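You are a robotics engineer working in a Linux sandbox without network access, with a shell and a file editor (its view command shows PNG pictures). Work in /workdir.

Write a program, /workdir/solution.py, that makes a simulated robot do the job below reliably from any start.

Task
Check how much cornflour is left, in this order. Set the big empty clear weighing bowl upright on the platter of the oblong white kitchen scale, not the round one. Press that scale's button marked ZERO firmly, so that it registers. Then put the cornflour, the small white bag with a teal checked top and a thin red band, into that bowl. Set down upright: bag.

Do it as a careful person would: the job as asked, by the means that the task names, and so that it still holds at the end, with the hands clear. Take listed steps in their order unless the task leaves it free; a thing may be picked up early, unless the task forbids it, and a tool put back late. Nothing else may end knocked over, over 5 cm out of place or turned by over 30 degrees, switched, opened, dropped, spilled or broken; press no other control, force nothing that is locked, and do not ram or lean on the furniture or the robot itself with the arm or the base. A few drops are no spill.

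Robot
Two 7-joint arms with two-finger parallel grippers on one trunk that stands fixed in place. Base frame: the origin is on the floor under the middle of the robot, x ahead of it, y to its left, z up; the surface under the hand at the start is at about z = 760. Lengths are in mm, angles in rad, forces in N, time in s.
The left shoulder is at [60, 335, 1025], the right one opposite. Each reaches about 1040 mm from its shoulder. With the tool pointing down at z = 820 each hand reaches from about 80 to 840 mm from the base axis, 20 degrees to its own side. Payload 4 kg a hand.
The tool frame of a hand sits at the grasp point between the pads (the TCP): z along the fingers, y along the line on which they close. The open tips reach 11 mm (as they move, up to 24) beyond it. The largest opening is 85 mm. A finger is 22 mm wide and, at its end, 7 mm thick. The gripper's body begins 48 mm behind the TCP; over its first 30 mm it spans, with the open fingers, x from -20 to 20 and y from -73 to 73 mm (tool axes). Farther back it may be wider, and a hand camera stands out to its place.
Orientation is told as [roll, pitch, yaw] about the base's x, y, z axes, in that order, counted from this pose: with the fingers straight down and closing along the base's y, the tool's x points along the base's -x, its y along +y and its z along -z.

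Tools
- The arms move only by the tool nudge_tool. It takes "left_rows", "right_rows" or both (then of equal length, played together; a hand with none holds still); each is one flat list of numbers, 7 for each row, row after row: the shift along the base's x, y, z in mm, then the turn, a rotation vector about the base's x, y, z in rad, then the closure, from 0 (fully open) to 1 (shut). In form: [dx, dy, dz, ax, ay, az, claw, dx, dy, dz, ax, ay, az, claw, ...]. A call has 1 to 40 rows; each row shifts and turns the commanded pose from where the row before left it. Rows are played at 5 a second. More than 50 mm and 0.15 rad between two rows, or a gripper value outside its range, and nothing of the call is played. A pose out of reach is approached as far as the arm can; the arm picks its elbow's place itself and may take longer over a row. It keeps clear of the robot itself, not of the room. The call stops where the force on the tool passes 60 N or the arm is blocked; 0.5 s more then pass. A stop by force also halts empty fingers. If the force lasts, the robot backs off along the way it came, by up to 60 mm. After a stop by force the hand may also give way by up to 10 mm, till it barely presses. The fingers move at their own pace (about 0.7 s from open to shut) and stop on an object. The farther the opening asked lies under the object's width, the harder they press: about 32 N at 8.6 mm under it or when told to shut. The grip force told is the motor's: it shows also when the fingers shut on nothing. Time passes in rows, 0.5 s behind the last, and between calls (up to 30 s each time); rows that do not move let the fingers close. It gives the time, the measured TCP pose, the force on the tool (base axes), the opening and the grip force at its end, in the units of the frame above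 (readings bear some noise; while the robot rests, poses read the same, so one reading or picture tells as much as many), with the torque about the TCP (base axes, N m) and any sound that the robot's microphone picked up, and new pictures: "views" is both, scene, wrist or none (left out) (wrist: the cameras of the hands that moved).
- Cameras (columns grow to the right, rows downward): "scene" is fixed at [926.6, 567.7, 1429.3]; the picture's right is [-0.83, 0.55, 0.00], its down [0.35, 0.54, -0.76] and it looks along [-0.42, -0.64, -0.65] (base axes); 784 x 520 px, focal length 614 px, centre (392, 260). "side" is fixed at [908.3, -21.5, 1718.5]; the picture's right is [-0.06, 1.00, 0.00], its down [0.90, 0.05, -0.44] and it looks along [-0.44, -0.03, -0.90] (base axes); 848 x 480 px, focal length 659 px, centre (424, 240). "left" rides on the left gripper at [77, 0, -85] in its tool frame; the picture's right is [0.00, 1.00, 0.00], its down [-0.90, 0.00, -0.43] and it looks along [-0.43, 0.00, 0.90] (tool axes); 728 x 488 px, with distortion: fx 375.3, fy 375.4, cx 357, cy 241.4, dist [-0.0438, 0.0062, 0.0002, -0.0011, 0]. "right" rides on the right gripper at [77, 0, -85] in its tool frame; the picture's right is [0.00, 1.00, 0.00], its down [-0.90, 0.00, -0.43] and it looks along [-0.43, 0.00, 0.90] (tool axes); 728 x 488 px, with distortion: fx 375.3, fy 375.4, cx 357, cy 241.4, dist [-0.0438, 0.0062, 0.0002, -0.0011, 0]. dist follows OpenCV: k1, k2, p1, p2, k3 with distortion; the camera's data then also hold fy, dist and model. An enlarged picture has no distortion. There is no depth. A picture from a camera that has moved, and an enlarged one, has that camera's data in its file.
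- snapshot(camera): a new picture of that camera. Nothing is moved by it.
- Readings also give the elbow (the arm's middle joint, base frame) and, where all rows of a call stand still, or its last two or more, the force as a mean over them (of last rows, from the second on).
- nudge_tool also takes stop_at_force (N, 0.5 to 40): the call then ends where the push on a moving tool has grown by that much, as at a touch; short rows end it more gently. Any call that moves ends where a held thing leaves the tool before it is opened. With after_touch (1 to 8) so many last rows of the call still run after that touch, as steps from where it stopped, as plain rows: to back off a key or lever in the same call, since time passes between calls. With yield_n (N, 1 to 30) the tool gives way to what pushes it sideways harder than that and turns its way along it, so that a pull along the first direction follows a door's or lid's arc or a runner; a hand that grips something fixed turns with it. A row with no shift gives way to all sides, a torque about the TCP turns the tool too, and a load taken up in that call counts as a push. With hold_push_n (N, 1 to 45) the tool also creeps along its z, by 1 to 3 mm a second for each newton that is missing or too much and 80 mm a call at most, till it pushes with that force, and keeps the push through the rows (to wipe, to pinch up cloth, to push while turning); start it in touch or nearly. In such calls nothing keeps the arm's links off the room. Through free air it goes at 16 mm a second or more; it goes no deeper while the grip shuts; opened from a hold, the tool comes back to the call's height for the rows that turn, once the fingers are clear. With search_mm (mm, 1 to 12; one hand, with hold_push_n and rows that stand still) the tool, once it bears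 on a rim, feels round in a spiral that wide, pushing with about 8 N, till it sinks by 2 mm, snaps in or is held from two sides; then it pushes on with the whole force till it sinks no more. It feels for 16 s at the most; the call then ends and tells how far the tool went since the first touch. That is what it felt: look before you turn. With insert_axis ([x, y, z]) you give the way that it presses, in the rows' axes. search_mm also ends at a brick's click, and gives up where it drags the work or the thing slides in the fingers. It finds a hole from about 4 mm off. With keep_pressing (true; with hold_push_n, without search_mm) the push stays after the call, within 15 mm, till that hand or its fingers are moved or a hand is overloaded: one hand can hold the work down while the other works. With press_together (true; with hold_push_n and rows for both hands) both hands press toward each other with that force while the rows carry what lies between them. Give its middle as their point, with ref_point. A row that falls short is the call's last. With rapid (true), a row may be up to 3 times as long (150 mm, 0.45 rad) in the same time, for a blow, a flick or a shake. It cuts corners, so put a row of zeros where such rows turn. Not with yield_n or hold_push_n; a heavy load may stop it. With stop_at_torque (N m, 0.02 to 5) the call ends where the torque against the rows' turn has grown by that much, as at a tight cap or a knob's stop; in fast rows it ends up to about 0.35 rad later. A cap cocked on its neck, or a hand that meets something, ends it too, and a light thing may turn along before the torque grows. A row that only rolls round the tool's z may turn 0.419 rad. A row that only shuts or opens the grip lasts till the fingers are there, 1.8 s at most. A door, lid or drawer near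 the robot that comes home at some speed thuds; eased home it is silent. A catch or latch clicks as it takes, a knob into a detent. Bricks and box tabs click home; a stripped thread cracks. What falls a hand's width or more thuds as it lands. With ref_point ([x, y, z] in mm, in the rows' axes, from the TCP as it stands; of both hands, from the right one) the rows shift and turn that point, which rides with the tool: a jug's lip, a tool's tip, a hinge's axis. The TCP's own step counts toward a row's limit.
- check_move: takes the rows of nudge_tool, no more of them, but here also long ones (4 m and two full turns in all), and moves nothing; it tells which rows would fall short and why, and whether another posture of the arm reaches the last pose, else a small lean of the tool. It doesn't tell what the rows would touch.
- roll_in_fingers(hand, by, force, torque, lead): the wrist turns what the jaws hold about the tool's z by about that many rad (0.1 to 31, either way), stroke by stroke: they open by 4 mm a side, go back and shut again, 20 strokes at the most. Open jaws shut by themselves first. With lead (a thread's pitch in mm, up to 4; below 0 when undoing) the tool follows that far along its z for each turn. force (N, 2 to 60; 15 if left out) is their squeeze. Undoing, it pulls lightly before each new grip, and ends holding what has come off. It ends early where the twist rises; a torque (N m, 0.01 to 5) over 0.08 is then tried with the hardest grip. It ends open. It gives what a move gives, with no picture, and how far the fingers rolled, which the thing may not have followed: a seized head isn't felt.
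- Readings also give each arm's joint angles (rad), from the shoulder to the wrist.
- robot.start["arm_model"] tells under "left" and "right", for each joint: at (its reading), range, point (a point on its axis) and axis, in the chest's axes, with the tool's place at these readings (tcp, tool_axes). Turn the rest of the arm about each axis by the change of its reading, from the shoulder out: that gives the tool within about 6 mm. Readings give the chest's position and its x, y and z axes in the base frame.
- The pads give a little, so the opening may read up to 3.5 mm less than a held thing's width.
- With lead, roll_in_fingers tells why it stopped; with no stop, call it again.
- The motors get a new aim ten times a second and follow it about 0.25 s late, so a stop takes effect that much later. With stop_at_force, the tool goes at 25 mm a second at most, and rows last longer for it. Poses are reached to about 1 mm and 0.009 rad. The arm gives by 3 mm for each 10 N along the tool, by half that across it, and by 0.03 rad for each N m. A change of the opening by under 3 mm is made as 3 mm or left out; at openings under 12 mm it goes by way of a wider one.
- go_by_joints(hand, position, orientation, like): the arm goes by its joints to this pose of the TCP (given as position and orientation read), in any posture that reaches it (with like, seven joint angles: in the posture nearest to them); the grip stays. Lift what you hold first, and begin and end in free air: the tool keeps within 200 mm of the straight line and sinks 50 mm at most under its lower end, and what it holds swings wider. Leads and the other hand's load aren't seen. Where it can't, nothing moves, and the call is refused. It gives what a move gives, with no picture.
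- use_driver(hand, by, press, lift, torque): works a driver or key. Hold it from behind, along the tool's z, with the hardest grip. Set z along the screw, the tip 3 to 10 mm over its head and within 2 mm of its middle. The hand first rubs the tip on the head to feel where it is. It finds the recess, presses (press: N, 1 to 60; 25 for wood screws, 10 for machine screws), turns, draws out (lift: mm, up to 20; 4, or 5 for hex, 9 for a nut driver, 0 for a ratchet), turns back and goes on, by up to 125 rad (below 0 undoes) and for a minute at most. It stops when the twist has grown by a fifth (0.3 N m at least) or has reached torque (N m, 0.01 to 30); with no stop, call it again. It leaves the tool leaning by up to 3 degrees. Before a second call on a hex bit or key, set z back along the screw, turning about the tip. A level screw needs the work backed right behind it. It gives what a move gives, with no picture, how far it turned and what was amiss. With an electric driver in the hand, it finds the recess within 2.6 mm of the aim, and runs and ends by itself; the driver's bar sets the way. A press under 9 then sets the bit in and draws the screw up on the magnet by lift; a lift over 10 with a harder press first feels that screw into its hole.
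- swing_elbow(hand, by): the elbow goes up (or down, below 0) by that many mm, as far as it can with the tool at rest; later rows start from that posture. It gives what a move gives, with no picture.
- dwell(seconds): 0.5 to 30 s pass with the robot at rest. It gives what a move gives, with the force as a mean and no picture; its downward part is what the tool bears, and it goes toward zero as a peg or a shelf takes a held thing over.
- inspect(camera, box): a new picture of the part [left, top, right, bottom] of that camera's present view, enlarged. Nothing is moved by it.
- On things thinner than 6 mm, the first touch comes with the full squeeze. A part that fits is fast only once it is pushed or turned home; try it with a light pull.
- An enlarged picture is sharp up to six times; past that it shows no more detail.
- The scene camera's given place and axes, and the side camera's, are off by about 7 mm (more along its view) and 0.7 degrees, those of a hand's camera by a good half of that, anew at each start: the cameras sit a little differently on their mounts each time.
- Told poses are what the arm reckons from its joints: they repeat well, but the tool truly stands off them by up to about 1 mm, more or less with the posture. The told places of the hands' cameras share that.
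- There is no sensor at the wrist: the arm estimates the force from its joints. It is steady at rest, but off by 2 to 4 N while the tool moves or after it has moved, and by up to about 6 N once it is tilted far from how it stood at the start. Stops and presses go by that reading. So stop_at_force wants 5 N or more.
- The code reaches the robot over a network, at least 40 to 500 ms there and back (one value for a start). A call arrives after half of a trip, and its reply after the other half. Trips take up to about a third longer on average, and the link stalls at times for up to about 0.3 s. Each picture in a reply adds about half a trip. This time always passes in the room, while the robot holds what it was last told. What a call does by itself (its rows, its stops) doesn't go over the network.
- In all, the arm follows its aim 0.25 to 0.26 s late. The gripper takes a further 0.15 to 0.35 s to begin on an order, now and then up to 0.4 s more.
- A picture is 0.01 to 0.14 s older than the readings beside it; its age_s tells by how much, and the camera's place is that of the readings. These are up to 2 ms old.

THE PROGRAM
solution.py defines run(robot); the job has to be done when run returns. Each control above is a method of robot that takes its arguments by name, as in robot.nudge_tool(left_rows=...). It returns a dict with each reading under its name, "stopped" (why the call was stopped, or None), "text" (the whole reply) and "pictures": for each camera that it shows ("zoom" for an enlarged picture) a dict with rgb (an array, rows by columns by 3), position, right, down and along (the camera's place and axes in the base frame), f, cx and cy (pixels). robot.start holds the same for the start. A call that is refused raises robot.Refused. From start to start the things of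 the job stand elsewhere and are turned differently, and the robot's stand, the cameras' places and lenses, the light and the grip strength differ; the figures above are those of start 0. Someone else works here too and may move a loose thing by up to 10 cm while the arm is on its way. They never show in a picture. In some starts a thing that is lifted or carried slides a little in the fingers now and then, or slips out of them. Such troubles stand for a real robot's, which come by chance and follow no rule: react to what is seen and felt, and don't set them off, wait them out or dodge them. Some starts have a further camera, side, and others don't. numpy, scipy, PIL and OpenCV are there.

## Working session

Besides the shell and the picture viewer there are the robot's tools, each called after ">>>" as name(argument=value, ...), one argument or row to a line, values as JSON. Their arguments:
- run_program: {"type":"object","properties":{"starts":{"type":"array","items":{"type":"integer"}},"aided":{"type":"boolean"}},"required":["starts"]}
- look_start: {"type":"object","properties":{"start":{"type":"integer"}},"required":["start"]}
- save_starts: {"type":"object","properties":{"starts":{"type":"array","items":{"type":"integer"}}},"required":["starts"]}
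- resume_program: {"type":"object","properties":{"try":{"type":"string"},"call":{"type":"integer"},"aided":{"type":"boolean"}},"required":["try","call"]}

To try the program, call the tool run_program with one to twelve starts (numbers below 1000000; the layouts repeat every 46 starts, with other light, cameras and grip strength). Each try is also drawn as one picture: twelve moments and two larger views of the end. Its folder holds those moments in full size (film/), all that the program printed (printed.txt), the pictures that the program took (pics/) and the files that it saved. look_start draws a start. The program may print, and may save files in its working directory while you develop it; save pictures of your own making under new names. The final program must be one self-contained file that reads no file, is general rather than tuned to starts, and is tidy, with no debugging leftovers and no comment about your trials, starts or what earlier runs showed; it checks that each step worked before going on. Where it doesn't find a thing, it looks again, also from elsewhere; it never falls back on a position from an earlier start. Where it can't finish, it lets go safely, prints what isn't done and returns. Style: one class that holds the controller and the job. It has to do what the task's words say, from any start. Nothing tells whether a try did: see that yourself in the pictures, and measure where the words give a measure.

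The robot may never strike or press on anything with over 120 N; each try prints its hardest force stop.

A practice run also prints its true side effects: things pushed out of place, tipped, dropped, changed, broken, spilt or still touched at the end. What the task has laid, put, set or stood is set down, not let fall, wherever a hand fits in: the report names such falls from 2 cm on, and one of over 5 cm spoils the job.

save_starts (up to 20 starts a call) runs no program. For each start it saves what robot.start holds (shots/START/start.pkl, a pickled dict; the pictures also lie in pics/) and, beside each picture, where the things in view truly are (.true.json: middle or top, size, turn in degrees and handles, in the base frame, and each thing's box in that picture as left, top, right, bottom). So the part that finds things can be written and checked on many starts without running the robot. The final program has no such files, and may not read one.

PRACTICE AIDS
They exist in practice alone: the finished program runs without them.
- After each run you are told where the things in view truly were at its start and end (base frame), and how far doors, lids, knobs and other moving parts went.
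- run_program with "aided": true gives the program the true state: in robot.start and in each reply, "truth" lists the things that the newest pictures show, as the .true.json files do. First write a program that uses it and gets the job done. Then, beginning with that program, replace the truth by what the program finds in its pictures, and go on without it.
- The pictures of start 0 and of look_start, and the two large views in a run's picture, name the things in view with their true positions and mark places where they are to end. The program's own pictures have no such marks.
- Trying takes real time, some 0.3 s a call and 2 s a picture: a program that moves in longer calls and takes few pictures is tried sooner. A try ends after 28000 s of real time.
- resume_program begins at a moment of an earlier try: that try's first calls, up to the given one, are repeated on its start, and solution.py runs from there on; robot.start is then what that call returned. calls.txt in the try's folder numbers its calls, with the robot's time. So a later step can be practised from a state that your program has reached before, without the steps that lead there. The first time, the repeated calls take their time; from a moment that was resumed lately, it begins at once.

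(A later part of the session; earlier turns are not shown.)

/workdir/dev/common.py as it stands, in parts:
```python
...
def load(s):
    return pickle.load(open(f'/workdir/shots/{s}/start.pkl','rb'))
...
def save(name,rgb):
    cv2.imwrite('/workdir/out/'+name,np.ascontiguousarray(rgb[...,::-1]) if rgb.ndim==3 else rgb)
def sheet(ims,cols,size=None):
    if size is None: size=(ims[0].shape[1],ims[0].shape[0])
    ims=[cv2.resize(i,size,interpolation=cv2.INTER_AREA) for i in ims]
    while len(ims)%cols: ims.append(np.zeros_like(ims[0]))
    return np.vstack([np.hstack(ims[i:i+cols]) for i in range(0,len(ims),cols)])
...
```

```bash
cd /workdir/dev; cat > z8.py <<'EOF'
from common import *
import sys;sys.path.insert(0,'.');import main as M
ims=[]
for d in sorted(glob.glob('/workdir/runs/043_*')):
    f=sorted(glob.glob(d+'/pics/*.png'))[-1];j=json.load(open(f[:-4]+'.json'))
    im=cv2.imread(f)[...,::-1][30:400,170:560].copy()
    cv2.putText(im,d.split('start')[1],(4,18),0,.6,(255,0,0),2);ims.append(im)
    calls=[l.split()[-1][0] for l in open(d+'/calls.txt') if l[0].isdigit()]
    print(d.split('start')[1],''.join(calls))
save('z8.png',sheet(ims,4,(330,313)))
EOF
python z8.py; cmp /workdir/solution.py /workdir/dev/main.py && cmp /workdir/solution.py /workdir/runs/043_start5036/solution.py && echo same
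```

```text
12327 ncnsncnscnscnsnsnsnnnnsnnnnnnscnsnnnnncnsncnsnsnsnnnnssnnnnnnsnscnsn
15218 ncnsncnscnsncnsnsnsnnnnsnnnnnnscnsnnnncnsncnsnsnsnnnnsnnnnnnsnsscnsn
20241 ncnsncnscnscnsnsnscnsnsnsnnnnsnnnnnnscnsnnnnncnsncnsnsnsnnnnssnnnnnnsnscnsn
31023 ncnsncnscnsncnsnsnsnnnnsnnnnnnnscnsnnnncnsncnsnsnsnnnnssnnnnnnsnscnsn
40071 ncnsncnscnscnsnsnsnnnnsnnnnnnnscnsnnnnncnsncnsnsnsnnnnssnnnnnnsnscnsn
5036 ncnsncnscnscnsnsnsnnnnsnnnnnnscnsnnnnncnsncnsnsnsnnnnssnnnnnnsnscnsn
52033 ncnscnscnscnsnsnsnnnnsnnnnnnscnsnnnncnscnsnsnsnnnnsnnnnnnsnscnsn
61007 ncnsncnscnsncnsnsnsnnnnsnnnnnnscnsnnnncnsncnsnsnsnnnnssnnnnnnsnscnsn
7114 ncnsncnscnscnsnsnsnnnnsnnnnnnscnsnnnnncnsncnsnsnsnnnnssnnnnnnsnscnsn
77112 ncnsncnscnsncnsnsnsnnnnsnnnnnnscnsnnnncnscnsnsnsnnnnsnnnnnnsnscnsn
88043 ncnsncnscnscnsnsnsnnnnsnnnnnnscnsnnnnncnsncnsnsnsnnnnssnnnnnnsnscnsn
9188 ncnsncnscnsncnsnsnscnsnsnsnnnnsnnnnnnscnsnnnncnsncnsnsnsnnnnssnnnnnnsnscnsn
same
```

View /workdir/out/z8.png

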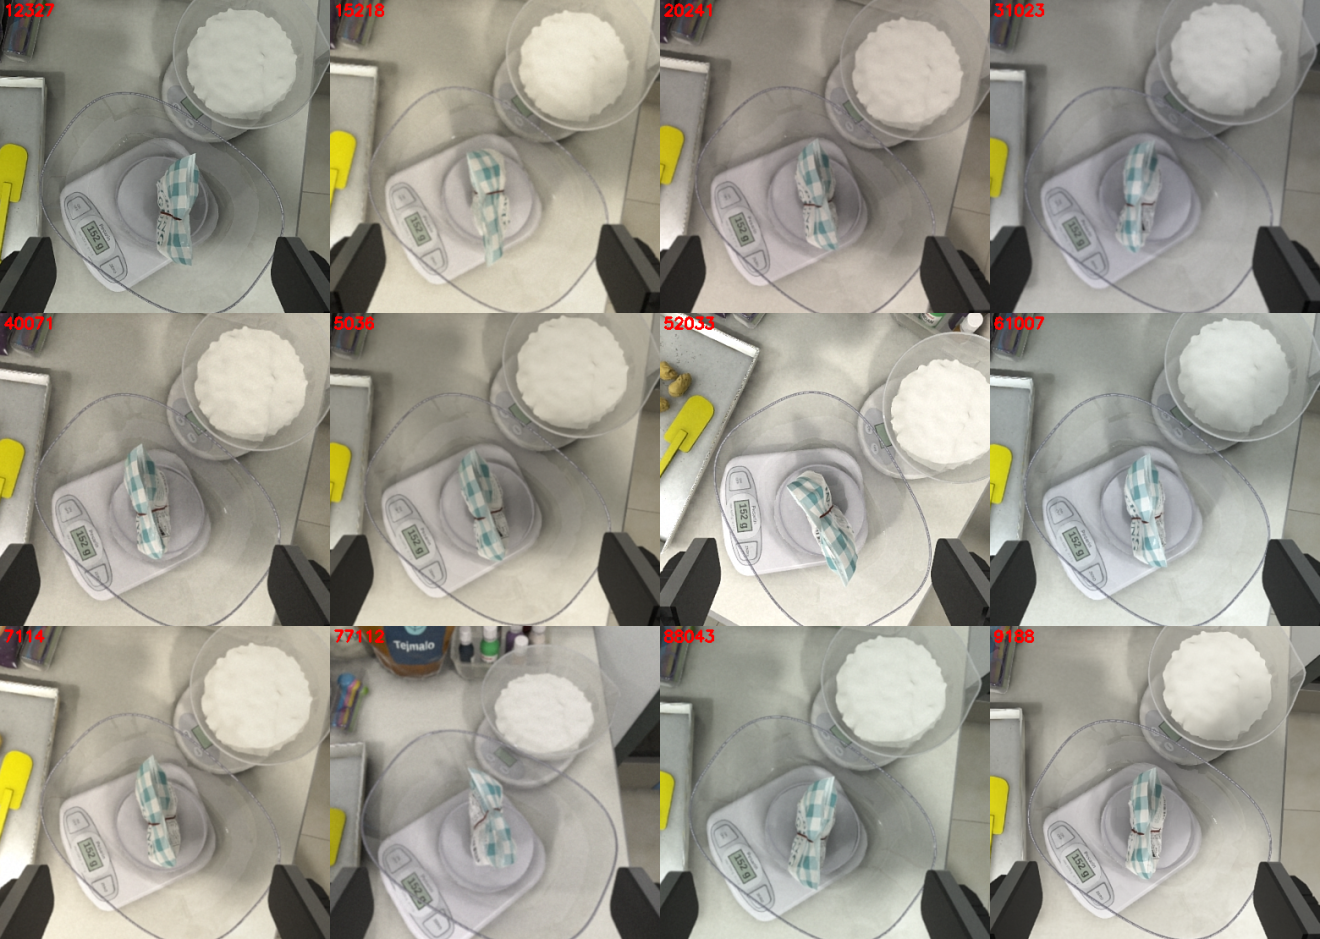

